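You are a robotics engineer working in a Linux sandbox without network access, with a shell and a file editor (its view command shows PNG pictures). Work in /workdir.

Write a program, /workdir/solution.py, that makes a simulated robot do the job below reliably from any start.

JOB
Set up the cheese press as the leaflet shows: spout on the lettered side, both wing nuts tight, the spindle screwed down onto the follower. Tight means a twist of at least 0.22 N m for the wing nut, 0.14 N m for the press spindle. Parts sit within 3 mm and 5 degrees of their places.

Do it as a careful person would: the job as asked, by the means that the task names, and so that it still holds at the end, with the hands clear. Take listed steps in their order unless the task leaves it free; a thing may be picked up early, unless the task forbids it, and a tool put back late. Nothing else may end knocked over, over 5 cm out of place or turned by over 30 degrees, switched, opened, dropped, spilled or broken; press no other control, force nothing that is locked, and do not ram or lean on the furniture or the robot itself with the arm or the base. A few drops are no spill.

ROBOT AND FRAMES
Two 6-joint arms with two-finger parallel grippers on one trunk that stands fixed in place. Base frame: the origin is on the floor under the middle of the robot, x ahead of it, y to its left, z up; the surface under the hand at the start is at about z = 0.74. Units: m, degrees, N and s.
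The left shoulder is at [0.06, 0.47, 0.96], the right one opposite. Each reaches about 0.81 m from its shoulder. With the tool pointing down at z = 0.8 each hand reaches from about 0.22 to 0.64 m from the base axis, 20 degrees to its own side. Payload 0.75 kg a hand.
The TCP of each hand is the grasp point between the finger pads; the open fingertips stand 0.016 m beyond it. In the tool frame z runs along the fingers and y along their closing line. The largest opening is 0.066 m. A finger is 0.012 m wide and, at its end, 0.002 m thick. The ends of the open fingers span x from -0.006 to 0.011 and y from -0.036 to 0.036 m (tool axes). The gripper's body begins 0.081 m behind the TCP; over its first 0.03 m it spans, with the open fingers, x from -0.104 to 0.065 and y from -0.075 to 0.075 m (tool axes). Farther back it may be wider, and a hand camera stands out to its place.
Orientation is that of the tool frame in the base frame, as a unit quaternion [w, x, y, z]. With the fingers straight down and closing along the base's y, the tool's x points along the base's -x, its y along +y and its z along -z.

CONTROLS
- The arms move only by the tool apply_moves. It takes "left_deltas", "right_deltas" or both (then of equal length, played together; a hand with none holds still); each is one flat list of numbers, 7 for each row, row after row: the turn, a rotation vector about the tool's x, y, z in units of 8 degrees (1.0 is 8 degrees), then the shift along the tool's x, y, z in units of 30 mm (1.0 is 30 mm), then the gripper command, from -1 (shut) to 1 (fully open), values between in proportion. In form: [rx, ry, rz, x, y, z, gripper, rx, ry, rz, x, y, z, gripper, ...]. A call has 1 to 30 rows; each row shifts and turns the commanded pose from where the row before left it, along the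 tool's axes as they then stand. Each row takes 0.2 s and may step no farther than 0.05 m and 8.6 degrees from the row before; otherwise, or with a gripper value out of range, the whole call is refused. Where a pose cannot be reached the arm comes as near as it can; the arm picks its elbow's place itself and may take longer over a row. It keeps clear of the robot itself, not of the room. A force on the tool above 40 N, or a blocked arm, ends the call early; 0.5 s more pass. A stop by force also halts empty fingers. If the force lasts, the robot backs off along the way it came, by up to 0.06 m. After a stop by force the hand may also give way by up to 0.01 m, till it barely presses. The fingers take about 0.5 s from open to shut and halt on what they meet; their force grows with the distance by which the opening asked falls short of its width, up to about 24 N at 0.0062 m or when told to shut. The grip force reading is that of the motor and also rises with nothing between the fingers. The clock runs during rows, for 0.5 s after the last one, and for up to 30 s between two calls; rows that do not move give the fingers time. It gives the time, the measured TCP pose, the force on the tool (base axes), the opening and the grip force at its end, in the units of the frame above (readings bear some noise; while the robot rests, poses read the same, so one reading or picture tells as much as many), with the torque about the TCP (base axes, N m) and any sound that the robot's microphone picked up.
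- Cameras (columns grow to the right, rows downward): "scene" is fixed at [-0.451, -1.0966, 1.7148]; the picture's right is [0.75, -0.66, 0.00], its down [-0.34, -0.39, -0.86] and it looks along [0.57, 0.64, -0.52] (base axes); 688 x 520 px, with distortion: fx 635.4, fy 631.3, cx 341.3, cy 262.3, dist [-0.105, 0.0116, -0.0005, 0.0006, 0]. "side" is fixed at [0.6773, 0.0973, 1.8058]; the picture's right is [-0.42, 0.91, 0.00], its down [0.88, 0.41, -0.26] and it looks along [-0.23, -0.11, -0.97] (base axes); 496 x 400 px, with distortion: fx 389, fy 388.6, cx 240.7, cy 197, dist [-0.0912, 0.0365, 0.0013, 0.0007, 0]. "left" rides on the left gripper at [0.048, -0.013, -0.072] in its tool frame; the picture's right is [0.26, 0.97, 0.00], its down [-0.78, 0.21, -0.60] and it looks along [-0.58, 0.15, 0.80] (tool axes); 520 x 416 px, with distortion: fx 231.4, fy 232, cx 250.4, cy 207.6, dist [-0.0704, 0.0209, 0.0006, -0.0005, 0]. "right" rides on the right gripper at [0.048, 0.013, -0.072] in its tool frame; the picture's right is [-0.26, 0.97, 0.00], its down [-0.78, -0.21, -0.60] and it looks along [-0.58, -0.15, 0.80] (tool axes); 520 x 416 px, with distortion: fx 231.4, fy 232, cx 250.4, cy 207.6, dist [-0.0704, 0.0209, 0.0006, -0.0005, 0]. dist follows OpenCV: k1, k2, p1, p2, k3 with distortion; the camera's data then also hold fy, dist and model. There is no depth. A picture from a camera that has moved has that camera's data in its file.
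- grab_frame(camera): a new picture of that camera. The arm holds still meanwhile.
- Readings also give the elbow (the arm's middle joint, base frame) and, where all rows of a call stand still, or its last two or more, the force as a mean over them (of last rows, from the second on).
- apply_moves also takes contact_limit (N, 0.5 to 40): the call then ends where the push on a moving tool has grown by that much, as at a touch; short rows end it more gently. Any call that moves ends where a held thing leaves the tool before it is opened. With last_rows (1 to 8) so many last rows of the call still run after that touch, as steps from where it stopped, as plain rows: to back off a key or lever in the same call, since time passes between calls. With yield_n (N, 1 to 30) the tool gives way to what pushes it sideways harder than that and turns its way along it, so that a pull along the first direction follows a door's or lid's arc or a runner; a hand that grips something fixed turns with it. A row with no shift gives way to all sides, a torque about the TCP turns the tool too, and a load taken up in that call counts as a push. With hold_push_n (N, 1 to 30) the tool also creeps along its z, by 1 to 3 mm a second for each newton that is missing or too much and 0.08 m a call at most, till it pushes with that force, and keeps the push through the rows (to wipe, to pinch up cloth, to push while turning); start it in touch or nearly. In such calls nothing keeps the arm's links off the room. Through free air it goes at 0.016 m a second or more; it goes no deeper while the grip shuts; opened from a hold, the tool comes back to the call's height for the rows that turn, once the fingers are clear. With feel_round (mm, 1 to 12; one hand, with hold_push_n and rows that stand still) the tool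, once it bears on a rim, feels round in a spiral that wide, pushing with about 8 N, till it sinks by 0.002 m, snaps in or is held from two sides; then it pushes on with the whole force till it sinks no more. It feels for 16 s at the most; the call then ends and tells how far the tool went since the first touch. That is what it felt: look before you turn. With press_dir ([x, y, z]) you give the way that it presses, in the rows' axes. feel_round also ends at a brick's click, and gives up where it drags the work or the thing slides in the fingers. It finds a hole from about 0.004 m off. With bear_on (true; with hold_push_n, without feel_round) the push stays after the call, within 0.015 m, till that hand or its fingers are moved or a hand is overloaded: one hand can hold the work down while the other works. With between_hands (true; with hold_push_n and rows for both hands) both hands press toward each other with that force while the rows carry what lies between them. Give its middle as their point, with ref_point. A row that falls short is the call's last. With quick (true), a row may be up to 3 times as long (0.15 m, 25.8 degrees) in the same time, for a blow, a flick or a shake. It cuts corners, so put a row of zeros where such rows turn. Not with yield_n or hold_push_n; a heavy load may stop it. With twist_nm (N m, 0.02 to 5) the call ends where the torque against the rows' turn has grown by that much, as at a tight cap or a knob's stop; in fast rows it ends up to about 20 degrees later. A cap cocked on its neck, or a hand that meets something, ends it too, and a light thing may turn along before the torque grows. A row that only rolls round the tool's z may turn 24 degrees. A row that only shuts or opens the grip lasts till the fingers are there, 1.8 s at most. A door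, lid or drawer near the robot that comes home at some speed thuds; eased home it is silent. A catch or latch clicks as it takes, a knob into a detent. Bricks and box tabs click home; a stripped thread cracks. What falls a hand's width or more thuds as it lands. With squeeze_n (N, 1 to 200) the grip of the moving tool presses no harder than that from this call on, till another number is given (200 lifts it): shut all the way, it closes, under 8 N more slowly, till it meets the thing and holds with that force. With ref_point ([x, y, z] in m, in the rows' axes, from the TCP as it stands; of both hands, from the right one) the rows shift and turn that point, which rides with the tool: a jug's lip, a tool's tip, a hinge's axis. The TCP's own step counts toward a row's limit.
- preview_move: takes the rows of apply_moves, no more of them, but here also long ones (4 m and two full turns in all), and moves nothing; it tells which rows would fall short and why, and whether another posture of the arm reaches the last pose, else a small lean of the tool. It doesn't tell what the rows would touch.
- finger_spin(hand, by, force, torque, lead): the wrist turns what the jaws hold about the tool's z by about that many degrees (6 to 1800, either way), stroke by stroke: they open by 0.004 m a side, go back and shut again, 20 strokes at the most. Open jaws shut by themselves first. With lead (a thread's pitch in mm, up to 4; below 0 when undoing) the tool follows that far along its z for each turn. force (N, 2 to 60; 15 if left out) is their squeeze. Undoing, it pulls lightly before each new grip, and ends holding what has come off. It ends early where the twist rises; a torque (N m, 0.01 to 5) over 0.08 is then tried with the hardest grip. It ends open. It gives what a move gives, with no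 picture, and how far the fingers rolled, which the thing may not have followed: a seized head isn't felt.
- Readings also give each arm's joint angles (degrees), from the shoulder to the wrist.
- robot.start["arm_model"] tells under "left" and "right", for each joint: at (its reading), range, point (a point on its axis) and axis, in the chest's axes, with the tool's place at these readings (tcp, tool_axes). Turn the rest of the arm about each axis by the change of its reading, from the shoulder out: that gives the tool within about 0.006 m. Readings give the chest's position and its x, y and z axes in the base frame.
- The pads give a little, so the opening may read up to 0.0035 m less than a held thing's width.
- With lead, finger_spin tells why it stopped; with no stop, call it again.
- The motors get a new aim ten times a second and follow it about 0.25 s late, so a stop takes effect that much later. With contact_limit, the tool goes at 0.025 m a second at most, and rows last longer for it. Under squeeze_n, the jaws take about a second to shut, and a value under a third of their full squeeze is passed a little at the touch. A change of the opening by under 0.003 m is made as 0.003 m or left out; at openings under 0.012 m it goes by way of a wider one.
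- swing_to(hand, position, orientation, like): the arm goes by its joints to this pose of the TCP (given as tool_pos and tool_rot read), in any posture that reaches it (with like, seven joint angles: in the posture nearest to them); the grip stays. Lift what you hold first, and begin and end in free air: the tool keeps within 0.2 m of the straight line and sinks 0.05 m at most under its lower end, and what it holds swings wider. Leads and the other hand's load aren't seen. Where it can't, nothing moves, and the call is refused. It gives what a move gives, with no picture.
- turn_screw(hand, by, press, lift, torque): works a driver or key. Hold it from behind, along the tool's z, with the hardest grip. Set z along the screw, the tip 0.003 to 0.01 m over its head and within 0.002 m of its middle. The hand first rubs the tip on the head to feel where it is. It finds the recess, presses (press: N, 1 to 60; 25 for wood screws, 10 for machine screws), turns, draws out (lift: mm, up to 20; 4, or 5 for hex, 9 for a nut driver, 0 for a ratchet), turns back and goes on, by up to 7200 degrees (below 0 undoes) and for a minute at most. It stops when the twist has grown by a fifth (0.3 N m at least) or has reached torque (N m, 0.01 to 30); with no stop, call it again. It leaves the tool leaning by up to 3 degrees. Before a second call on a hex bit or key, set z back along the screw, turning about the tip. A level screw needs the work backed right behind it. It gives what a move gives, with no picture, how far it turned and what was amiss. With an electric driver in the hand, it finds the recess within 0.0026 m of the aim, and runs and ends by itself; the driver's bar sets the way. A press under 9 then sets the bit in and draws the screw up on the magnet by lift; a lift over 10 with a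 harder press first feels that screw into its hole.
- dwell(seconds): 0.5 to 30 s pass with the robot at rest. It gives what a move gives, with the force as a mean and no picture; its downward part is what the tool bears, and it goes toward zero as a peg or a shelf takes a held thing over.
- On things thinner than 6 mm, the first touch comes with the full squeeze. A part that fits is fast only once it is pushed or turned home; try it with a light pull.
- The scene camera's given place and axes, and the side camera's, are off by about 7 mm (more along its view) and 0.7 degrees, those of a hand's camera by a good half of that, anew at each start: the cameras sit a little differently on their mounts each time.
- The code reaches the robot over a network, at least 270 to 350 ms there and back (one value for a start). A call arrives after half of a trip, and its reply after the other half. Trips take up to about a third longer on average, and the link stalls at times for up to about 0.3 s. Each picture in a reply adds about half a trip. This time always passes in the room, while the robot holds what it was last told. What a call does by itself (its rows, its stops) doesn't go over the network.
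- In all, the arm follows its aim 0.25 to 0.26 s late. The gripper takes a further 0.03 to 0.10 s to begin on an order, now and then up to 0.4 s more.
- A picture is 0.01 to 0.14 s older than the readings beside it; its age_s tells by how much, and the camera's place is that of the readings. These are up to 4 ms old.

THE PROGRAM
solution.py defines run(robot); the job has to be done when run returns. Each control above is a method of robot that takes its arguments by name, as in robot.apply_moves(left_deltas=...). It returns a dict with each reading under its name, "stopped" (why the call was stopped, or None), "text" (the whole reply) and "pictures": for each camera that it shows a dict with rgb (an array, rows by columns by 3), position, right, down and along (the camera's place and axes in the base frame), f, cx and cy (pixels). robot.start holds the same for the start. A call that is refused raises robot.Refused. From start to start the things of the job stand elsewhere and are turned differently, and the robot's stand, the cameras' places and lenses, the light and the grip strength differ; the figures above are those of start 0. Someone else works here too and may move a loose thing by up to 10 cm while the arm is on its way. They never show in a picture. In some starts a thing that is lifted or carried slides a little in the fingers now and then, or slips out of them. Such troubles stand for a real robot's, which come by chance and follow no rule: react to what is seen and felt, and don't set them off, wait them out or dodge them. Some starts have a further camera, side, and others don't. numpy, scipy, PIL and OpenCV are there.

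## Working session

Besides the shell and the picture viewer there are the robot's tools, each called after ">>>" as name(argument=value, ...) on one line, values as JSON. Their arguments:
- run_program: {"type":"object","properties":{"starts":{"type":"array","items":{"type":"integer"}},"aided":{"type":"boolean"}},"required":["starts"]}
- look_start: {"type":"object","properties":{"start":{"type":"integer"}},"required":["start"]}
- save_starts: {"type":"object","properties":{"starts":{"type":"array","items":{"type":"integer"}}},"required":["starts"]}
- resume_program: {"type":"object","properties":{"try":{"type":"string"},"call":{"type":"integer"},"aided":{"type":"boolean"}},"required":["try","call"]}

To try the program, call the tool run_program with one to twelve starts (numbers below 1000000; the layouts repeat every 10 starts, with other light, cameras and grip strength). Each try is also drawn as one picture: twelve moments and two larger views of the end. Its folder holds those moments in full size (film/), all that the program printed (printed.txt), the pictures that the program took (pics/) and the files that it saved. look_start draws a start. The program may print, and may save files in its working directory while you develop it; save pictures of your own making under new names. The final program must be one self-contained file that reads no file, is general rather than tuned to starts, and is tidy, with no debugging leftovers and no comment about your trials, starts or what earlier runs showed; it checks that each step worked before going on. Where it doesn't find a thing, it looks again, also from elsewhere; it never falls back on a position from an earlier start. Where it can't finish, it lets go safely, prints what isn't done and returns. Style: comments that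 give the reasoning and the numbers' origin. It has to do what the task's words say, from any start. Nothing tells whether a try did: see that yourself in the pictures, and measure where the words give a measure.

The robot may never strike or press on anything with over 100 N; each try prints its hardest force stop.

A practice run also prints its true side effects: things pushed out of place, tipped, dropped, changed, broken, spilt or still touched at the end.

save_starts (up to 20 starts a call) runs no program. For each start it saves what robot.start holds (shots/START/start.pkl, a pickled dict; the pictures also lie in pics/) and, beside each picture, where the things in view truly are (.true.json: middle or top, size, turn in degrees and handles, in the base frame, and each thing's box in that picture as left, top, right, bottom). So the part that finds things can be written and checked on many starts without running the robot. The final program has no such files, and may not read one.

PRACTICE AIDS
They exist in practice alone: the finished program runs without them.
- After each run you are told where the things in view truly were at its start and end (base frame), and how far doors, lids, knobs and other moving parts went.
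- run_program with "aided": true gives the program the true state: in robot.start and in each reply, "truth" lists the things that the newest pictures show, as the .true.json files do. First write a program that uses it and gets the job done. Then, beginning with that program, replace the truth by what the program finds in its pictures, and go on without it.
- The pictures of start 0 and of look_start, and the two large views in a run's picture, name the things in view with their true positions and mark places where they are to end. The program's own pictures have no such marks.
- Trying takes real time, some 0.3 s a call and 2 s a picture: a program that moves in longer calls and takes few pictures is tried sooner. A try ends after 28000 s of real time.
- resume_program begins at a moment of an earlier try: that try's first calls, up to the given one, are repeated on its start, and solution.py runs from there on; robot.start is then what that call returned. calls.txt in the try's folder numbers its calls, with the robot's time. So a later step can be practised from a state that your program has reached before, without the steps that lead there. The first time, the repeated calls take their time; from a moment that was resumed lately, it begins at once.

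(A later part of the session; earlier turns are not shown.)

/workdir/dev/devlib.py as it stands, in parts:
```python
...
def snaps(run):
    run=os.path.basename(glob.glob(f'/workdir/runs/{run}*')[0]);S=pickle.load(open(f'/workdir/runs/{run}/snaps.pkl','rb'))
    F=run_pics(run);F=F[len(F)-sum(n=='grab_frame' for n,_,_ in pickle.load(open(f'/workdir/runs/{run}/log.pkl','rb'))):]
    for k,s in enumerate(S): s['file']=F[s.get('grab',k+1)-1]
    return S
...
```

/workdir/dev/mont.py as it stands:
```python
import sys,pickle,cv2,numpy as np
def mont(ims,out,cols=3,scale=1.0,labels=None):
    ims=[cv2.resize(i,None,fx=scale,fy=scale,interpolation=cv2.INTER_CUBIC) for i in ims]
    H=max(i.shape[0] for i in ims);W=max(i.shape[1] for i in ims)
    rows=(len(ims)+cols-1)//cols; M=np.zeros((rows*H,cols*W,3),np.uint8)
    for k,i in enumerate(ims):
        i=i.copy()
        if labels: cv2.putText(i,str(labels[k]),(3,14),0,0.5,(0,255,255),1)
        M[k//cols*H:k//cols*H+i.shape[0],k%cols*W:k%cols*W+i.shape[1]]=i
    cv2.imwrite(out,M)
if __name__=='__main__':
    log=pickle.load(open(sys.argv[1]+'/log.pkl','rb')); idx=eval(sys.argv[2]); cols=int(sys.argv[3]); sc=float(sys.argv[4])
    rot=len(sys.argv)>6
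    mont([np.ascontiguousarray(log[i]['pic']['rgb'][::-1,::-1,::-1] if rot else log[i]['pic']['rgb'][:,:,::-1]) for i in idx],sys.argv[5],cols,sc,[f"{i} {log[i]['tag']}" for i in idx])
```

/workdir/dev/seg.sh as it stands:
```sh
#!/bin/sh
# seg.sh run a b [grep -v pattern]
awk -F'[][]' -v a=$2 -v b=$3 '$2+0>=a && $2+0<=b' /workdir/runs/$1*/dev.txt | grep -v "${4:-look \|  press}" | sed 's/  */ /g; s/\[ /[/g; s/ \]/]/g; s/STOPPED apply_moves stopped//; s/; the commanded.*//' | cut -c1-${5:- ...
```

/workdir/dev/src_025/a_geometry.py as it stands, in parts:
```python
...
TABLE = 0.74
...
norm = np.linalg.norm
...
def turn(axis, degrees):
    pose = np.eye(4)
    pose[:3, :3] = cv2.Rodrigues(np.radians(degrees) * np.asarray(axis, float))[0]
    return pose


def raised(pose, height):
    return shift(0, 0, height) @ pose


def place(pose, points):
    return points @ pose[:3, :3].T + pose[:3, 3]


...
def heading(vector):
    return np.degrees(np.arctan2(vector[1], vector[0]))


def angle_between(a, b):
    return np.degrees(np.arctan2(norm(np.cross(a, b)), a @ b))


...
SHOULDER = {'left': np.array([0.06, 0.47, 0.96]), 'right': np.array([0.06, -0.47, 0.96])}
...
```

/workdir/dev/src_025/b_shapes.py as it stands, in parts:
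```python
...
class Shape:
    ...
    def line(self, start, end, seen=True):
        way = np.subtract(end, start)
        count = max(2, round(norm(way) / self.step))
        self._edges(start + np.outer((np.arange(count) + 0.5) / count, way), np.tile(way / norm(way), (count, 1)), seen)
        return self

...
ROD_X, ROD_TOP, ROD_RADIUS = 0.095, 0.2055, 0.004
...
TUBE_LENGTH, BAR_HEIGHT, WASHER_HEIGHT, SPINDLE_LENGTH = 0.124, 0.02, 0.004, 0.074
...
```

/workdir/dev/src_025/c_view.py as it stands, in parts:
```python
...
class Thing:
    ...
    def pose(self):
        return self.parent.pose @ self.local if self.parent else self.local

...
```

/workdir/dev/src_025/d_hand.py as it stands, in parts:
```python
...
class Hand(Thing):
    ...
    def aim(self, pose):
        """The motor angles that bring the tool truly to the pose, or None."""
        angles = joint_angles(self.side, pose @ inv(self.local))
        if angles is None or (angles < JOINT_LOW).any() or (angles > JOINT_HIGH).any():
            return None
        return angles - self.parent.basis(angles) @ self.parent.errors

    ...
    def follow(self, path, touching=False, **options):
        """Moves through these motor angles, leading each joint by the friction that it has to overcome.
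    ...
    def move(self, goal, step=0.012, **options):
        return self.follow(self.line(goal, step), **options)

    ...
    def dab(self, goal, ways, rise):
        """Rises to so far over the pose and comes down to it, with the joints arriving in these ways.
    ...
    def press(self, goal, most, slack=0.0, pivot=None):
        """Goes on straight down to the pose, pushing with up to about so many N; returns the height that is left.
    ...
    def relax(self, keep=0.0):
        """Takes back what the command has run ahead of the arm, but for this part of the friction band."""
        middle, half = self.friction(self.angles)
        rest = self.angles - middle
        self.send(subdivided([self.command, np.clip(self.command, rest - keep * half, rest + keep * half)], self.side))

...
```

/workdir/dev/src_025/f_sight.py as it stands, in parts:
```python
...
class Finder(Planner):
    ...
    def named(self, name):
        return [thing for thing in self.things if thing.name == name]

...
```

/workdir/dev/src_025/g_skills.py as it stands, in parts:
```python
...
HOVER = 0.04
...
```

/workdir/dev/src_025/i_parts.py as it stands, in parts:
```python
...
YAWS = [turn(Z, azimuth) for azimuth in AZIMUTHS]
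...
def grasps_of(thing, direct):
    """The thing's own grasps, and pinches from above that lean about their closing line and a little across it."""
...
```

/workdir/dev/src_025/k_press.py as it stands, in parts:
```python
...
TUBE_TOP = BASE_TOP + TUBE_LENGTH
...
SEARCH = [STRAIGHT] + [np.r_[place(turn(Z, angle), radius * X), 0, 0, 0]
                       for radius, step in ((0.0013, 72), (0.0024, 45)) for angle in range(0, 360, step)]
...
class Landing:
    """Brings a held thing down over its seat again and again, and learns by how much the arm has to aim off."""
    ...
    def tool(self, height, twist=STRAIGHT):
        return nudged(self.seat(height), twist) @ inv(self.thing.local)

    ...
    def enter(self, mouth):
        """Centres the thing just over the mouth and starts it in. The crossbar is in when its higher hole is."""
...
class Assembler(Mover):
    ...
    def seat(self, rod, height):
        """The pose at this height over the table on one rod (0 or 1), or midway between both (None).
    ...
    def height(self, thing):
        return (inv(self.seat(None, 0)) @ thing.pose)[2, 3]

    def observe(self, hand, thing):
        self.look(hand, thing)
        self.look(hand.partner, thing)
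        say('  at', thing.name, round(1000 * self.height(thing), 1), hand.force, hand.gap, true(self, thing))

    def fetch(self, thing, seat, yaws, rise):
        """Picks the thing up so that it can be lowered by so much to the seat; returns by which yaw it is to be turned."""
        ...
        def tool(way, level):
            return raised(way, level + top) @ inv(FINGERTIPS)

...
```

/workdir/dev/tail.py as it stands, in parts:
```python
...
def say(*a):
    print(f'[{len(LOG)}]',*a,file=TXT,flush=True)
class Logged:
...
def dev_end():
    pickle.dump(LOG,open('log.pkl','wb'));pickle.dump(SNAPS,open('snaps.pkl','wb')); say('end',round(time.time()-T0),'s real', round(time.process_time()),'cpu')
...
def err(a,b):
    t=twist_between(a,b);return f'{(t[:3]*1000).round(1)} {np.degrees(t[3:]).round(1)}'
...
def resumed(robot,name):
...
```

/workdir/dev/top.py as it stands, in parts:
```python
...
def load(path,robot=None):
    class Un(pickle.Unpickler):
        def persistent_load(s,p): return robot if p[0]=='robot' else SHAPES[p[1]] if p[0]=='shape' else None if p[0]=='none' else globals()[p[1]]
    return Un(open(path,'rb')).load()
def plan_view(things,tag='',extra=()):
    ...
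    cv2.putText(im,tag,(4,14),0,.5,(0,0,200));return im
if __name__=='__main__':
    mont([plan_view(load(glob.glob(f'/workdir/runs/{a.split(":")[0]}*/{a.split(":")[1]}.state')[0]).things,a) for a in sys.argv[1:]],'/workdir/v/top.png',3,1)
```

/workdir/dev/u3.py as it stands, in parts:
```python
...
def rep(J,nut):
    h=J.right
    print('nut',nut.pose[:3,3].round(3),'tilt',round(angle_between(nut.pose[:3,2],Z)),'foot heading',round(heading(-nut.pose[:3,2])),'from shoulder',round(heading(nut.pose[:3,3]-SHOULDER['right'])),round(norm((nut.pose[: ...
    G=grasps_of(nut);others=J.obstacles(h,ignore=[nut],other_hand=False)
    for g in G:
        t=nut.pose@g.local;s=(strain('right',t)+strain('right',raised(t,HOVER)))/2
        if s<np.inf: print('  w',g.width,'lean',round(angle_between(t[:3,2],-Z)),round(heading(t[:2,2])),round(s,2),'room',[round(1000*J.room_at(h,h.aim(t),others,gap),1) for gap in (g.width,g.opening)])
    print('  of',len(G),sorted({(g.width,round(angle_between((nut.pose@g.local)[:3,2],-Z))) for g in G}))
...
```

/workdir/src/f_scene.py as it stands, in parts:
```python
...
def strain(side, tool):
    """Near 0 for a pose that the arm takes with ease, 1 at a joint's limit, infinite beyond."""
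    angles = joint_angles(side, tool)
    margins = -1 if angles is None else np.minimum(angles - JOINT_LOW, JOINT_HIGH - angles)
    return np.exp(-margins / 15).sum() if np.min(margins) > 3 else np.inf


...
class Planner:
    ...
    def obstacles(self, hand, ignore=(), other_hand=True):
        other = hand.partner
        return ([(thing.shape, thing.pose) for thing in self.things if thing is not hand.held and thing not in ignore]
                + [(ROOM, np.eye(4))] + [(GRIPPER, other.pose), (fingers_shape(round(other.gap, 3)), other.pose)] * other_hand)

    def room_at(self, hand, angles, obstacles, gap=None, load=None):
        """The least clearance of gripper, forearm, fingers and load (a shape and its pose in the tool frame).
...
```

```bash
cd /workdir; cat dev/e11.py dev/build.sh; cat dev/devlib.py | head -120; sh dev/seg.sh 025_start69 455 500 "look " 130 | head -60
```

```text
NAMES='found survey nearleft tray mold filled near tube1 tubes bar washer1 washers nut1 nuts spindle'.split()
def run(robot):
    robot=Logged(robot)
    J=resumed(robot,FROM) if FROM else Dev(robot)
    try:
        for n,s in list(zip(NAMES,J.steps()))[NAMES.index(FROM)+1 if FROM else 0:]:
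            J.do(*s[1:]);say('t',robot.t);save_state(J,n)
        say('ALL DONE')
    except Exception: say(traceback.format_exc())
    try: J.clear_away()
    except Exception: say(traceback.format_exc())
    dev_end()
FROM=os.environ.get('FROM','')
#!/bin/sh
# usage: build.sh [experiment file]  -> dev solution.py
cd /workdir; cat src/*.py dev/draw.py dev/tail.py "$@" > solution.py; python3 -m py_compile solution.py
python3 dev/lint.py
import sys,pickle,time,glob,json,os
sys.path.insert(0,'/workdir/dev')
for _f in sorted(glob.glob('/workdir/src/*.py')): exec(compile(open(_f).read(),_f,'exec'))
exec(open('/workdir/dev/draw.py').read())
from mont import mont
np.set_printoptions(precision=4, suppress=True, linewidth=200)
def load_pic(png):
    d=json.load(open(png[:-4]+'.json')); d['rgb']=np.ascontiguousarray(cv2.imread(png)[:,:,::-1]); return d
def run_pics(run): return [f for f in sorted(glob.glob(f'/workdir/runs/{run}/pics/*.png'),key=lambda f:int(os.path.basename(f).split('_')[0])) if not os.path.basename(f).startswith('000')]
def rpose(r,h):
    M=shift(r[h+'_tool_pos']);M[:3,:3]=Rotation.from_quat(np.roll(r[h+'_tool_rot'],-1)).as_matrix();return M
def after_rows(M,d):
    out=[]
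    for row in np.reshape(d,(-1,7)):
        M=M@nudged(np.eye(4),np.r_[row[3:6]*.03,np.radians(row[:3]*8)]);out.append(M)
    return out
class FakeRobot: pass
def run_truth(run):
    L=pickle.load(open(f'/workdir/runs/{run}/log.pkl','rb'));T={}
    for n,k,r in L:
        for t in r.get('truth') or []: T.setdefault((t['name'],tuple(np.round(t['centre'],2))),t)
    return list(T.values())
def snaps(run):
    run=os.path.basename(glob.glob(f'/workdir/runs/{run}*')[0]);S=pickle.load(open(f'/workdir/runs/{run}/snaps.pkl','rb'))
    F=run_pics(run);F=F[len(F)-sum(n=='grab_frame' for n,_,_ in pickle.load(open(f'/workdir/runs/{run}/log.pkl','rb'))):]
    for k,s in enumerate(S): s['file']=F[s.get('grab',k+1)-1]
    return S
def snap_view(s):
    v=View(load_pic(s['file']),Thing('cam',None,None,s['camera']));v.cover(fingers_shape(round(s['gap'],3)),s['hand']);return v
def fit_shape(make,par,free,data,prior=spread(2,2),rounds=(4,3,3,2,2,1.5,1.5),psig=.002):
    """data: list of [view,pose,blockers]; refines the poses in place and returns the parameters"""
    par=dict(par)
    for reach in rounds:
        sh=make(**par).done();alt=[make(**{**par,k:par[k]+1e-6}).done() for k in free];n=len(free);H=np.eye(n)/psig**2;g=np.zeros(n);keep=[];Q=[]
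        for d in data:
            v,M,bl=d[:3];eye=place(inv(M),v.eye);L=sh.rounded(*sh.outline(eye),eye);P,uv,nr=v.outline(sh,M,bl)
            if len(P)<10: continue
            idx=cKDTree(place(M,L)).query(P)[1];A=[]
            for a in alt:
                La=a.rounded(*a.outline(eye),eye);A.append(((v.project(place(M,La[idx]))-uv)*nr).sum(1)*1e6 if len(La)==len(L) else np.zeros(len(P)))
            A=np.array(A).T.reshape(len(P),n);B=np.einsum('ni,nij->nj',nr,v.flow(P,M[:3,3]));o,c=v.nearest_edges(uv,nr,reach)
            w=np.clip(c/.1,0,1)*(c>.03)/(1+(o/(.3*reach))**2)**2;Hb=np.linalg.inv(B.T@(B*w[:,None])+np.diag(1/prior**2));C=B.T@(A*w[:,None]);gb=B.T@(w*o)
            H+=A.T@(A*w[:,None])-C.T@Hb@C;g+=A.T@(w*o)-C.T@Hb@gb;keep.append((d,Hb,C,gb));Q.append(np.mean((abs(o)<1)&(c>.03)))
        st=np.linalg.solve(H,g) if n else np.zeros(0)
        for k,x in zip(free,st): par[k]+=x
        for d,Hb,C,gb in keep: d[1]=nudged(d[1],Hb@(gb-C@st))
    print({k:round(float(par[k]),5) for k in free},'sd',np.sqrt(np.diag(np.linalg.inv(H))).round(5),'Q',np.round(Q,2));return par
def show(data,sh,out,cols=3,s=3,size=(600,460)):
    ims=[]
    for d in data:
        v,M,bl=d[:3];im=cv2.resize(np.clip(v.image[:,:,::-1]*1.3,0,255).astype(np.uint8),None,fx=s,fy=s,interpolation=cv2.INTER_CUBIC);P,uv,nr=v.outline(sh,M,bl)
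        if not len(P): continue
        o,c=v.nearest_edges(uv,nr,2)
        for p,ok in zip(uv,(abs(o)<1)&(c>.03)): cv2.circle(im,tuple(((p+.5)*s*16-8).round().astype(int)),20,(0,255,0) if ok else (0,0,255),-1,cv2.LINE_AA,4)
        ims.append(cv2.getRectSubPix(im,size,tuple(np.clip(np.median(uv,0)*s,np.array(size)/2,np.array(im.shape[1::-1])-np.array(size)/2))))
    mont(ims,out,cols)
def gather(kind,runs,make,every=1,minq=.5,minp=40,test=lambda s,t:True):
    data=[]
    for run in runs:
        for s in snaps(run)[::every]:
            for i,t in enumerate(s['things']):
                if t[0]==kind and s['fits'].get(i,0)>minq and test(s,t):
                    v=snap_view(s);bl=[(SHAPES[o[0]],o[1]) for o in s['things'] if o is not t]
                    f=v.fit(make().done(),t[1],np.diag(spread(1,1)**2),bl);v.maps={}
                    if f.points>minp and f.quality>minq: data.append([v,nudged(t[1],f.twist),bl])
    return data
def defaults(make): return dict(zip(make.__code__.co_varnames,make.__defaults__))
def say(*a): print(*a)
def err(a,b):
    t=twist_between(a,b);return f'{(t[:3]*1000).round(1)} {np.degrees(t[3:]).round(1)}'
[457] at tube 208.9 [-0.8 -0.3 0.8] 0.019 TRUE [0.418, -0.128] z209-333 yaw-127 tilt0
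[457] peck [-1.1 0.1 1.3] [0.3 -0.2 -0.2]
[460] at tube 205.8 [3.5 2.3 1.] 0.019 TRUE [0.419, -0.128] z206-331 yaw-127 tilt0
[460] peck [-1.1 0.3 -1.9] [0.3 -0. 0.2]
[463] at tube 209.1 [0.8 1.2 2.8] 0.019 TRUE [0.42, -0.128] z209-334 yaw-127 tilt0
[463] peck [0.1 -0. 1.5] [0.1 0. 0.2]
[464] press [1.1 -0. 3.] 0 [6.1 4.8 7.] 0.019 0
[465] press [1.4 0.3 -1.] 0 [4.8 3.5 10.] 0.019 0
[467] at tube 195.9 [4.8 3.5 10.] 0.019 TRUE [0.42, -0.128] z196-321 yaw-127 tilt0
[467] pressed [0.8 0.7 -9.8] [0.4 -0.3 -0.4]
[468] press [1.5 -0.2 96.1] 0 [3.8 2.6 11.5] 0.019 0
[469] press [1.4 -0.1 91.3] 2.5 [4.3 3.3 10.5] 0.019 0
[470] press [-0. -0.7 86.9] 4.1 [3.5 1.3 10.8] 0.019 0
[471] press [-0.1 -0.7 81.9] 5.9 [1. -0.5 15.7] 0.0188 0
[472] press [-0.2 -0.9 81.7] 7.3 [1.4 0.9 22.5] 0.0188 0
[473] press [-0.2 -0.9 81.7] 11.4 [-1.3 -1.5 25.] 0.0188 0
[474] press [-0.1 -0.9 81.6] 15.6 [5.3 2.3 33.8] 0.0188 0
[475] press [0.7 -0.3 81.6] 15.6 [-5.8 -6.4 23.5] 0.0188 1
[476] press [0.8 -0.3 81.5] 19.8 [-1.2 -4. 30.8] 0.0188 1
[477]  in row 3 (right hand): the force on the tool passed its limit at 40 N (the readings are from after the stop)
[477] press [-0.6 1. 81.8] 19.8 [-4.4 -4.6 -3.6] 0.0188 2
[479] at tube 179.8 [-4.4 -4.6 -3.6] 0.0188 TRUE [0.417, -0.127] z179-305 yaw-123 tilt3
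[485] at tube 180.6 [2.1 2.1 1.3] 0.0658 TRUE [0.417, -0.127] z179-305 yaw-123 tilt3
[496] press [0.4 0.1 145.6] 0 [3.7 1.8 6.9] 0.014 0
[497] press [-0.5 -1.7 145.6] 4.2 [-1.6 -3.6 3.3] 0.014 0
[498] press [-0.5 -1.7 145.4] 8.4 [5.1 3.8 15.1] 0.014 0
[499] press [-0.6 -1.7 145.4] 12.5 [5.9 4.5 20.5] 0.014 0
[500] press [-0.6 -1.8 145.4] 16.7 [2.5 0.2 20.8] 0.014 0
```

```bash
cd /workdir; cat dev/tail.py | head -70; cat > dev/e20.py <<'EOF'
def run(robot):
    robot=Logged(robot)
    kind=KIND
    J=resumed(robot,FROM)
    try:
        hand=J.right;rod=None if kind=='crossbar' else 0
        thing=sorted([t for t in J.named(kind) if not t.parent],key=lambda t:norm(t.pose[:3,3]-SHOULDER['right']))[0]
        end=TUBE_TOP+.002 if kind=='crossbar' else ROD_TOP+.015-TUBE_LENGTH
        yaw=J.fetch(thing,J.seat(rod,end),YAWS[::12 if kind=='crossbar' else 1],ROD_TOP-end+.026)
        L=Landing(J,hand,lambda level:J.seat(rod,level)@yaw,ROD_TOP,ROD_TOP-end);L.enter(ROD_TOP)
        R=np.random.default_rng(1);span=L.span
        def tw(a,r,y=0): return np.r_[place(turn(Z,a),r*X),0,0,y/span if span else 0]
        def hgt(): return round(1000*J.height(thing),1)
        def A(k,level,bias):
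            hand.relax();hand.dab(L.tool(level-.004,bias+SEARCH[k%14]),L.ways,.008)
        def B(k,level,bias):
            hand.relax();way=tw(75*k,.002,.0012*((k+1)%3-1))
            path=[hand.line(L.tool(level+h,bias+s*way),1)[-1] for s,h in zip([0,*np.linspace(1,-1,9),0,0],[.002,*np.linspace(.001,-.0015,9),-.0025,-.004])]
            hand.follow(path,touching=True)
        def C(k,level,bias):
            hand.relax();way=tw(75*k,.003,.0015*((k+1)%3-1))
            path=[hand.line(L.tool(level+h,bias+s*way),1)[-1] for s,h in zip([0,1,1,.5,0,-.5,-1,-1,-.5,0,.5,1,1,.5,0,0],[.001,*np.linspace(0,-.002,14),-.004])]
            hand.follow(path,touching=True)
        res={'A':[],'B':[],'C':[]};n=0
        for trial in range(36):
            hand.relax();hand.move(L.tool(.187))
            if trial%6==0: J.observe(hand,thing)
            bias=tw(R.uniform(0,360),R.uniform(.5,2)*.001,R.uniform(-.001,.001))
            left=hand.press(L.tool(.173,bias),4 if span else 14)
            say('TRIAL',trial,(bias*1000).round(1),'left',round(left*1000,1),hgt(),hand.force)
            if left<.003: continue
            name='ABC'[n%3];n+=1;hand.relax();level=J.height(thing)
            for k in range(14):
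                dict(A=A,B=B,C=C)[name](k,level,bias)
                say('  TRY',name,k,round(hgt()-1000*level,1),err(L.tool(level),hand.pose),hand.force)
                if J.height(thing)<level-.002: break
            else: k=99
            res[name].append(k+1)
        say('RESULT',res);J.observe(hand,thing)
    except Exception: say(traceback.format_exc())
    dev_end()
FROM,KIND='tubes','crossbar'
EOF
sh dev/build.sh dev/e20.py; cat > dev/u5.py <<'EOF'
from top import *
import pickle
for run,st in (('025_start60','washers'),('025_start64','washers'),('025_start62','nuts')):
    S=snaps(run)[-1]
    print(run,[(t[0],t[1][:3,3].round(3),round(angle_between(t[1][:3,2],Z)),round(heading(-t[1][:3,2])),t[1][2,0].round(2)) for t in S['things'] if t[0] in ('nut','spindle','base','board')])
ims=[]
class T: pass
for run in ('025_start60','025_start64','025_start62'):
    S=snaps(run)[-1];th=[]
    for t in S['things']:
        o=T();o.name,o.pose=t[0],t[1];th.append(o)
    ims.append(plan_view(th,run))
mont(ims,'/workdir/v/top.png',2,1)
EOF
cd dev; python3 u5.py
```

```text
# ===== dev hooks =====
import pickle,time,traceback,os,base64,zlib
np.set_printoptions(precision=4, suppress=True, linewidth=200)
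LOG=[];NGRAB=[0];TXT=open('dev.txt','w');T0=time.time()
def say(*a):
    print(f'[{len(LOG)}]',*a,file=TXT,flush=True)
class Logged:
    def __init__(s,robot): s.r=robot; s.start=robot.start; s.Refused=robot.Refused; s.truth={}; s.t=0
    def __getattr__(s,name):
        f=getattr(s.r,name)
        def call(**k):
            r=f(**k); LOG.append((name,k,{a:b for a,b in r.items() if a!='pictures'})); NGRAB[0]+=name=='grab_frame'; s.t=r.get('t',s.t); s.last=r
            if r.get('stopped'): say('STOPPED',name,r['stopped'])
            return r
        return call
def dev_end():
    pickle.dump(LOG,open('log.pkl','wb'));pickle.dump(SNAPS,open('snaps.pkl','wb')); say('end',round(time.time()-T0),'s real', round(time.process_time()),'cpu')
import io
def save_state(job,name):
    ids={id(v):('shape',k) for k,v in SHAPES.items()};ids[id(GRIPPER)]=('g','GRIPPER')
    class Pk(pickle.Pickler):
        def persistent_id(s,o):
            if o is job.robot: return ('robot',0)
            if isinstance(o,type) and globals().get(o.__name__) is o: return ('g',o.__name__)
            if isinstance(o,View): return ('none',0)
            return ids.get(id(o))
    with open(name+'.state','wb') as f: Pk(f).dump(job)
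    say('CHECKPOINT',name,'call',len(LOG))
def load_state(robot,path):
    class Un(pickle.Unpickler):
        def persistent_load(s,p): return robot if p[0]=='robot' else SHAPES[p[1]] if p[0]=='shape' else None if p[0]=='none' else globals()[p[1]]
    J=Un(open(path,'rb')).load()
    J.left.partner,J.right.partner=J.right,J.left
    if not getattr(J,'tips',None): J.tips=[J.belief.put(Thing('tip',SHAPES['tip'],J.base,shift(s*ROD_X,0,ROD_TOP)),spread([.7,.7,.3],.05)) for s in SIGNS]
    return J
NPIC=[0];SNAPS=[]
def snap(job,view): return dict(grab=NGRAB[0],call=len(LOG),side=view.hand.side,camera=view.camera.pose.copy(),hand=view.hand.pose.copy(),gap=view.hand.gap,angles=view.angles.copy(),things=[(t.name,t.pose.copy(),t.parent and t.parent.name) for t in job.things+job.tips],fits={job.things.index(t):q for t,q in getattr(view,'fits',{}).items() if t in job.things})
def shot(job,view,tag=''):
    NPIC[0]+=1;im=overlay(view,[(t.shape,t.pose) for t in job.things],[(t.shape,t.pose) for t in job.tips]);os.makedirs('o',exist_ok=True)
    cv2.putText(im,f'{NPIC[0]} c{len(LOG)} {view.hand.side} {tag}',(4,20),0,.7,(0,255,255),2);cv2.imwrite(f'o/{NPIC[0]:03d}.jpg',im)
    SNAPS.append(snap(job,view))
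    say('look',NPIC[0],view.hand.side,tag,' '.join(f'{t.name[:3]}{q*100:.0f}' for t,q in getattr(view,'fits',{}).items()))
def err(a,b):
    t=twist_between(a,b);return f'{(t[:3]*1000).round(1)} {np.degrees(t[3:]).round(1)}'
class Dev(Job):
    def look(s,hand,*a,view=None):
        v=Job.look(s,hand,*a,view=view)
        if view is None: shot(s,v)
        return v
    def take(s,hand,thing,grasp):
        say('TAKE',thing.name,hand.side,'lean',round(angle_between((thing.pose@grasp.local)[:3,2],-Z)),hand.aim(thing.pose@grasp.local))
        Job.take(s,hand,thing,grasp);say('took',hand.gap,err(inv(grasp.local),thing.local))
def true(J,thing):
    c=[t for t in J.robot.last.get('truth') or [] if KIND[t['name']]==thing.name]
    if not c: return '-'
    t=min(c,key=lambda t:norm(np.array(t['centre'])-place(thing.pose,thing.shape.middle)));return f"TRUE {t['centre'][:2]} z{(t['foot_top_z'][0]-TABLE)*1000:.0f}-{(t['foot_top_z'][1]-TABLE)*1000:.0f} yaw{t['yaw']:.0f} tilt{t['tilt']}"
def resumed(robot,name):
    import glob
    if not robot.start: return load_state(robot,os.environ.get('STATE') or sorted(glob.glob(f'/workdir/runs/*_start20/{name}.state'))[-1])
    best=None
    for f in sorted(glob.glob(f'/workdir/runs/*/{name}.state'))[::-1]:
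        try: J=load_state(robot,f)
        except Exception: continue
        d=max(abs(h.angles-h.read_angles(robot.start)).max() for h in J.hands)
        if best is None or d<best[0]-.02: best=(d,f,J)
    say('state',best[:2]);return best[2]
025_start60 [('base', array([ 0.353, -0.042,  0.74 ]), 0, -168, np.float64(-0.0)), ('board', array([ 0.525, -0.299,  0.739]), 0, 132, np.float64(-0.0)), ('nut', array([0.381, 0.173, 0.75 ]), 91, 87, np.float64(0.16)), ('nut', array([ 0.661, -0.305,  0.751]), 102, 73, np.float64(0.02)), ('spindle', array([ 0.669, -0.175,  0.764]), 93, 21, np.float64(0.05))]
025_start64 [('base', array([ 0.357, -0.029,  0.74 ]), 0, 38, np.float64(-0.0)), ('board', array([ 0.535, -0.297,  0.739]), 0, 47, np.float64(-0.0)), ('nut', array([ 0.606, -0.446,  0.747]), 89, -168, np.float64(0.01)), ('nut', array([ 0.429, -0.329,  0.749]), 89, 135, np.float64(0.33)), ('spindle', array([ 0.693, -0.169,  0.761]), 89, 64, np.float64(0.01))]
025_start62 [('base', array([ 0.347, -0.049,  0.739]), 0, -95, np.float64(-0.0)), ('board', array([ 0.513, -0.291,  0.739]), 0, 36, np.float64(-0.0)), ('nut', array([ 0.41 , -0.119,  0.923]), 1, 85, np.float64(-0.0)), ('nut', array([0.283, 0.022, 0.923]), 1, -58, np.float64(0.02)), ('spindle', array([ 0.649, -0.17 ,  0.761]), 90, -163, np.float64(-0.01))]
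```

View /workdir/v/top.png

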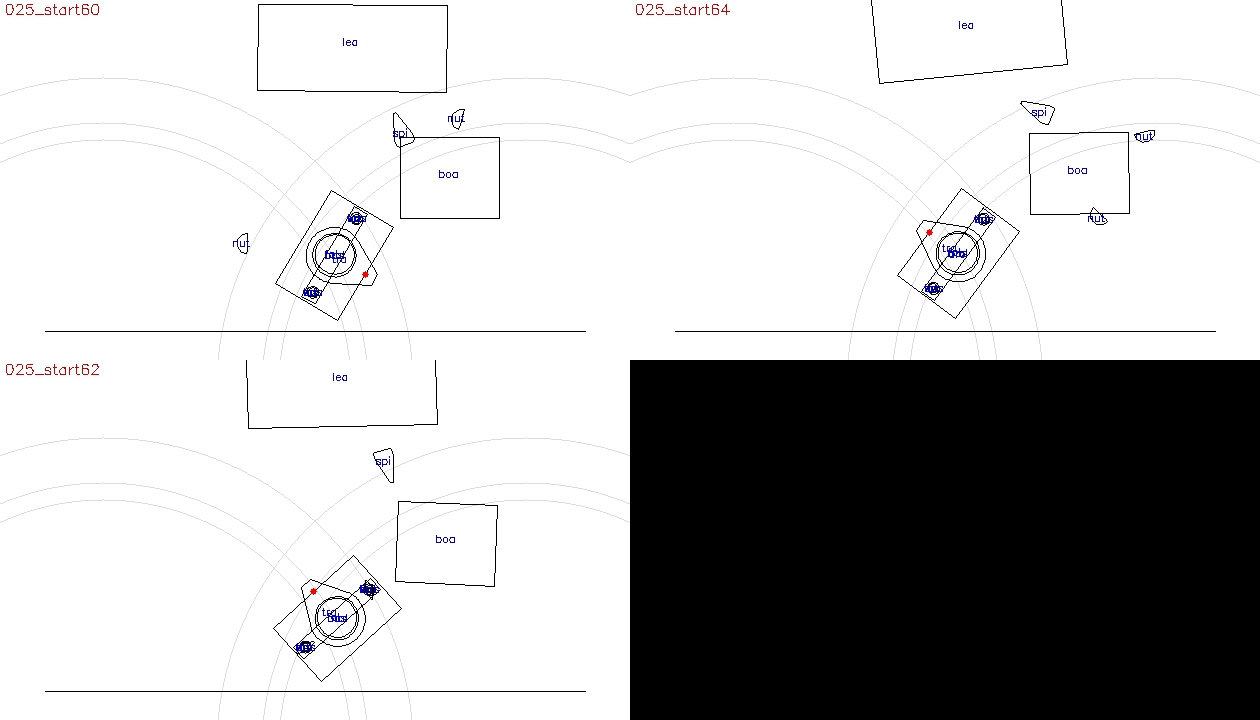

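```bash
cd /workdir; cat > dev/u6.py <<'EOF'
from top import *
import collections
def state(run,st):
    J=load(f'/workdir/runs/{run}/{st}.state');J.left.partner,J.right.partner=J.right,J.left
    S=snaps(run)[-1]
    for t,s in zip(J.things,S['things']):
        assert t.name==s[0]
        if not t.parent: t.local=s[1].copy()
    return J
def rep(J,nut):
  print(nut.name,nut.pose[:3,3].round(3),'tilt',round(angle_between(nut.pose[:3,2],Z)),'foot heading',round(heading(-nut.pose[:3,2])),'x.z',nut.pose[2,0].round(2))
  nut.local=raised(nut.local,max(0,TABLE-place(nut.pose,nut.shape.skin)[:,2].min()))
  G=grasps_of(nut,False);print('  of',len(G),collections.Counter(g.width for g in G))
  for h in J.hands:
    others=J.obstacles(h,ignore=[nut],other_hand=False);out=[]
    for g in G:
        t=nut.pose@g.local;s=(strain(h.side,t)+strain(h.side,raised(t,HOVER)))/2
        if s<np.inf and h.aim(t) is not None: out.append((min(round(1000*J.room_at(h,h.aim(t),others,gap),1) for gap in (g.width,g.opening)),g.width,round(angle_between(t[:3,2],-Z)),round(heading(t[:2,2])),round(float(s),2)))
    print('  ',h.side,len(out),[tuple(map(float,o)) for o in sorted(out)[::-1][:5]])
if __name__=='__main__':
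    J=state('025_start60','washers');rep(J,min(J.named('nut'),key=lambda t:t.pose[0,3]))
    J=state('025_start64','washers');rep(J,min(J.named('nut'),key=lambda t:t.pose[0,3]))
    J=state('025_start62','nuts');rep(J,J.named('spindle')[0])
EOF
cd dev; python3 u6.py; cd ..;  sh dev/seg.sh 025_start60 915 952 "  press" 150; sh dev/seg.sh 025_start64 612 650 "  press" 150
```

```text
nut [0.381 0.173 0.75 ] tilt 91 foot heading 87 x.z 0.16
  of 78 Counter({0.0145: 48, 0.043: 30})
   left 72 [(2.4, 0.0145, 10.0, -93.0, 0.63), (2.3, 0.043, 45.0, -93.0, 0.3), (2.3, 0.043, 40.0, -93.0, 0.33), (2.3, 0.043, 35.0, -93.0, 0.35), (2.3, 0.043, 30.0, -93.0, 0.37)]
   right 0 []
nut [ 0.429 -0.329  0.749] tilt 89 foot heading 135 x.z 0.33
  of 48 Counter({0.0145: 48})
   left 0 []
   right 42 [(-1.5, 0.0145, 11.0, -71.0, 0.21), (-1.5, 0.0145, 10.0, -45.0, 0.27), (-1.8, 0.0145, 45.0, 45.0, 1.16), (-2.1, 0.0145, 45.0, 45.0, 0.56), (-2.3, 0.0145, 40.0, 45.0, 0.97)]
spindle [ 0.649 -0.17   0.761] tilt 90 foot heading -163 x.z -0.01
  of 210 Counter({0.04: 126, 0.02: 84})
   left 0 []
   right 0 []
[915] look 373 right bas68 cro93 tra75 tub83 was95 was95 tip100 tip71 nut67
[916] look 374 left bas83 boa97 cro87 tra86 mol82 tub75 tub95 fol77 was100 tip73 nut88
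[916] at nut 209.6 [0.3 0.3 2.1] 0.0444 TRUE [0.28, 0.007] z209-233 yaw105 tilt1
[916] peck [2.1 2.6 2.1] [0.2 0.4 -0.1]
[919] look 375 right bas64 cro94 tra71 tub88 was95 was96 tip61 nut80
[920] look 376 left bas86 boa97 cro86 tra88 mol82 tub79 tub95 fol72 was100 nut81
[920] at nut 205.5 [0.5 -5.3 9.7] 0.0444 TRUE [0.279, 0.007] z205-229 yaw105 tilt1
[920] pressed [1.2 1.7 0.1] [-0.3 0.3 -0.]
[923] look 377 right bas67 cro98 tra86 tub76 was95 was98 tip71 nut73
[924] look 378 left bas82 boa94 cro87 tra86 mol82 tub79 tub88 fol79 was97 nut96
[924] at nut 208.0 [0.1 0.9 1.4] 0.0444 TRUE [0.278, 0.007] z207-231 yaw105 tilt1
[924] peck [-0.1 2.1 0.6] [0.1 0.5 -0.2]
[926] look 379 right bas70 cro98 tra71 tub83 was95 was96 tip71 nut72
[927] look 380 left bas79 boa97 cro86 tra88 mol82 tub79 tub91 fol81 was100 nut77
[927] at nut 207.6 [-0.7 1.8 1.6] 0.0444 TRUE [0.277, 0.008] z207-231 yaw105 tilt1
[927] peck [-0.7 3.1 0.2] [0.1 0.3 -0.1]
[929] look 381 right bas67 cro93 tra69 tub79 was95 was98 tip74 nut74
[930] look 382 left bas85 boa94 cro87 tra85 mol82 tub75 tub95 fol88 was100 nut88
[930] at nut 207.5 [0. 0.9 2.2] 0.0444 TRUE [0.278, 0.007] z207-231 yaw105 tilt1
[930] peck [-0.1 2.2 0.1] [-0.1 0.6 0.]
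[932] look 383 right bas71 cro99 tra72 tub91 was95 was98 tip77 nut73
[933] look 384 left bas83 boa97 cro87 tra85 mol84 tub75 tub91 fol79 was100 nut91
[933] at nut 208.0 [1.4 0.8 1.6] 0.0444 TRUE [0.279, 0.006] z208-231 yaw105 tilt1
[933] peck [0.5 1.3 0.5] [0.1 0.2 -0.1]
[934]  in row 4 (right hand): the held thing left the tool
[934] TROUBLE the nut slipped out of the fingers 
[941] look 385 left bas86 boa93 cro85 tra92 mol90 tub80 tub100 fol80 was67 tip47
[943] look 386 left bas81 boa88 tra95 mol67 tub98 nut76
[948] look 387 right bas86 cro96 tra80 mol92 tub96 tub96 fol85 nut85
[950] TROUBLE no grasp for the nut 
[612] look 222 left bas92 boa94 cro98 tra77 mol87 tub77 was93
[612] at washer 180.3 [-1.6 -3.9 -1.8] 0.0658 TRUE [0.279, 0.026] z179-184 yaw-31 tilt0
[612] seated washer [-0.4 -0.8 1.2] [1.2 0.5 -135.3] TRUE [0.279, 0.026] z179-184 yaw-31 tilt0
[612] t 1188.6
[612] CHECKPOINT washers call 612
[617] look 223 right bas100 boa69 spi38 nut50 nut90
[617] TAKE nut right lean 10 [27.0797 27.7302 115.8258 18.0851 33.8668 -63.9877]
[619] look 224 right bas93 boa86 tra73 mol76 tub84 nut84
[622] look 225 right bas95 boa81 tra93 tub100 nut89
[627] look 226 right boa88 spi21 nut86
[627] took 0.0138 [-0.1 0.2 -0.6] [-0.5 3.8 0.]
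[628]  in row 9 (right hand): the held thing left the tool
[628] TROUBLE the nut slipped out of the fingers 
[634] look 227 right boa99 nut83 nut33
[636] look 228 right boa99 nut79 nut86
[638] look 229 right boa94 nut80 nut87
[639] TROUBLE no grasp for the nut 
[641] look 230 right boa97 nut78 nut87
[642] TROUBLE no grasp for the nut 
[644] look 231 right boa95 nut80 nut88
[645] TROUBLE no grasp for the nut 
[647] look 232 right boa100 nut83 nut91
[648] TROUBLE no grasp for the nut 
[648] Traceback (most recent call last):
[648] end 1774 s real 261 cpu
```

>>> resume_program(try="025_start63", call=532, aided=true)

```text
start 63: the program ran to its end; ended at 1174 s after 20 calls; force stops 0; side effects: cp bar is still touched; picture: runs/026_start63/film.png
truly, at the start (base frame, m): cheese press base middle [0.537, -0.013, 0.843], turned -91.0 degrees; whey tray middle [0.379, 0.225, 0.75], turned -178.0 degrees; cheese mold middle [0.481, 0.414, 0.782], turned -151.0 degrees; wooden follower middle [0.711, 0.349, 0.762], turned 80.0 degrees; crossbar middle [0.308, -0.192, 0.75], turned 124.0 degrees; pillar tube middle [0.585, -0.232, 0.812], turned -89.0 degrees; press washer middle [0.473, -0.234, 0.762], turned -89.0 degrees; pillar tube middle [0.587, -0.302, 0.812], turned -89.0 degrees; press washer middle [0.475, -0.304, 0.762], turned -89.0 degrees; wing nut middle [0.456, -0.191, 0.749], turned -19.0 degrees; wing nut middle [0.663, -0.248, 0.749], turned 0.0 degrees; press spindle middle [0.609, -0.427, 0.754], turned -115.0 degrees; press parts board middle [0.532, -0.313, 0.762], turned -89.0 degrees
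truly, at the end (base frame, m): cheese press base middle [0.35, -0.05, 0.843], turned -33.0 degrees; whey tray middle [0.338, -0.067, 0.785], turned -31.0 degrees; cheese mold middle [0.35, -0.049, 0.821], turned 15.0 degrees; wooden follower middle [0.35, -0.05, 0.859], turned -65.0 degrees; crossbar middle [0.352, -0.049, 0.967], turned -33.0 degrees; pillar tube middle [0.43, -0.101, 0.837], turned -69.0 degrees; press washer middle [0.473, -0.235, 0.762], turned -89.0 degrees; pillar tube middle [0.27, 0.001, 0.837], turned -86.0 degrees; press washer middle [0.474, -0.305, 0.762], turned -89.0 degrees; wing nut middle [0.456, -0.191, 0.749], turned -19.0 degrees; wing nut middle [0.663, -0.248, 0.749], turned 0.0 degrees; press spindle middle [0.609, -0.426, 0.754], turned -115.0 degrees; press parts board middle [0.532, -0.313, 0.762], turned -89.0 degrees
```

```bash
cd /workdir; ls runs | tail -3; cut -c1-200 runs/026_start63/dev.txt | grep -v "look " | tail -30
```

```text
025_start68
025_start69
026_start63
[0] state (np.float64(0.41508707613863294), '/workdir/runs/025_start63/tubes.state')
[1] TAKE crossbar right lean 0 [-15.4109  34.7395  99.9998   3.3021  44.1744 -19.4394]
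[12] took 0.0333 [-0.4  0.1 -1. ] [-0.5 -0.1  0.1]
[20] Traceback (most recent call last):
  File "solution.py", line 2403, in run
    L=Landing(J,hand,lambda level:J.seat(rod,level)@yaw,ROD_TOP,ROD_TOP-end);L.enter(ROD_TOP)
  File "solution.py", line 1975, in __init__
    job.observe(hand, self.thing)
    ~~~~~~~~~~~^^^^^^^^^^^^^^^^^^
  File "solution.py", line 2027, in observe
    say('  at', thing.name, round(1000 * self.height(thing), 1), hand.force, hand.gap, true(self, thing))
                                                                                       ~~~~^^^^^^^^^^^^^
  File "solution.py", line 2381, in true
    c=[t for t in J.robot.last.get('truth') or [] if KIND[t['name']]==thing.name]
                                                     ~~~~^^^^^^^^^^^
TypeError: string indices must be integers, not 'str'

[20] end 1228 s real 4 cpu
```

```bash
cd /workdir; sed -i 's/KIND/WHAT/g' dev/e20.py; sh dev/build.sh dev/e20.py
```

```text
(no output)
```

>>> resume_program(try="025_start63", call=532, aided=true)

```text
start 63: the program ran to its end; ended at 1728 s after 339 calls; force stops 0; side effects: none; picture: runs/027_start63/film.png
truly, at the start (base frame, m): cheese press base middle [0.537, -0.013, 0.843], turned -91.0 degrees; whey tray middle [0.379, 0.225, 0.75], turned -178.0 degrees; cheese mold middle [0.481, 0.414, 0.782], turned -151.0 degrees; wooden follower middle [0.711, 0.349, 0.762], turned 80.0 degrees; crossbar middle [0.308, -0.192, 0.75], turned 124.0 degrees; pillar tube middle [0.585, -0.232, 0.812], turned -89.0 degrees; press washer middle [0.473, -0.234, 0.762], turned -89.0 degrees; pillar tube middle [0.587, -0.302, 0.812], turned -89.0 degrees; press washer middle [0.475, -0.304, 0.762], turned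 -89.0 degrees; wing nut middle [0.456, -0.191, 0.749], turned -19.0 degrees; wing nut middle [0.663, -0.248, 0.749], turned 0.0 degrees; press spindle middle [0.609, -0.427, 0.754], turned -115.0 degrees; press parts board middle [0.532, -0.313, 0.762], turned -89.0 degrees
truly, at the end (base frame, m): cheese press base middle [0.35, -0.052, 0.843], turned -33.0 degrees; whey tray middle [0.337, -0.07, 0.785], turned -32.0 degrees; cheese mold middle [0.347, -0.053, 0.821], turned 16.0 degrees; wooden follower middle [0.348, -0.054, 0.859], turned -64.0 degrees; crossbar middle [0.35, -0.051, 0.933], turned -33.0 degrees; pillar tube middle [0.43, -0.104, 0.837], turned -69.0 degrees; press washer middle [0.473, -0.235, 0.762], turned -89.0 degrees; pillar tube middle [0.27, 0.0, 0.837], turned -86.0 degrees; press washer middle [0.474, -0.305, 0.762], turned -89.0 degrees; wing nut middle [0.456, -0.191, 0.749], turned -19.0 degrees; wing nut middle [0.663, -0.248, 0.749], turned 0.0 degrees; press spindle middle [0.609, -0.426, 0.754], turned -115.0 degrees; press parts board middle [0.532, -0.313, 0.762], turned -89.0 degrees
```

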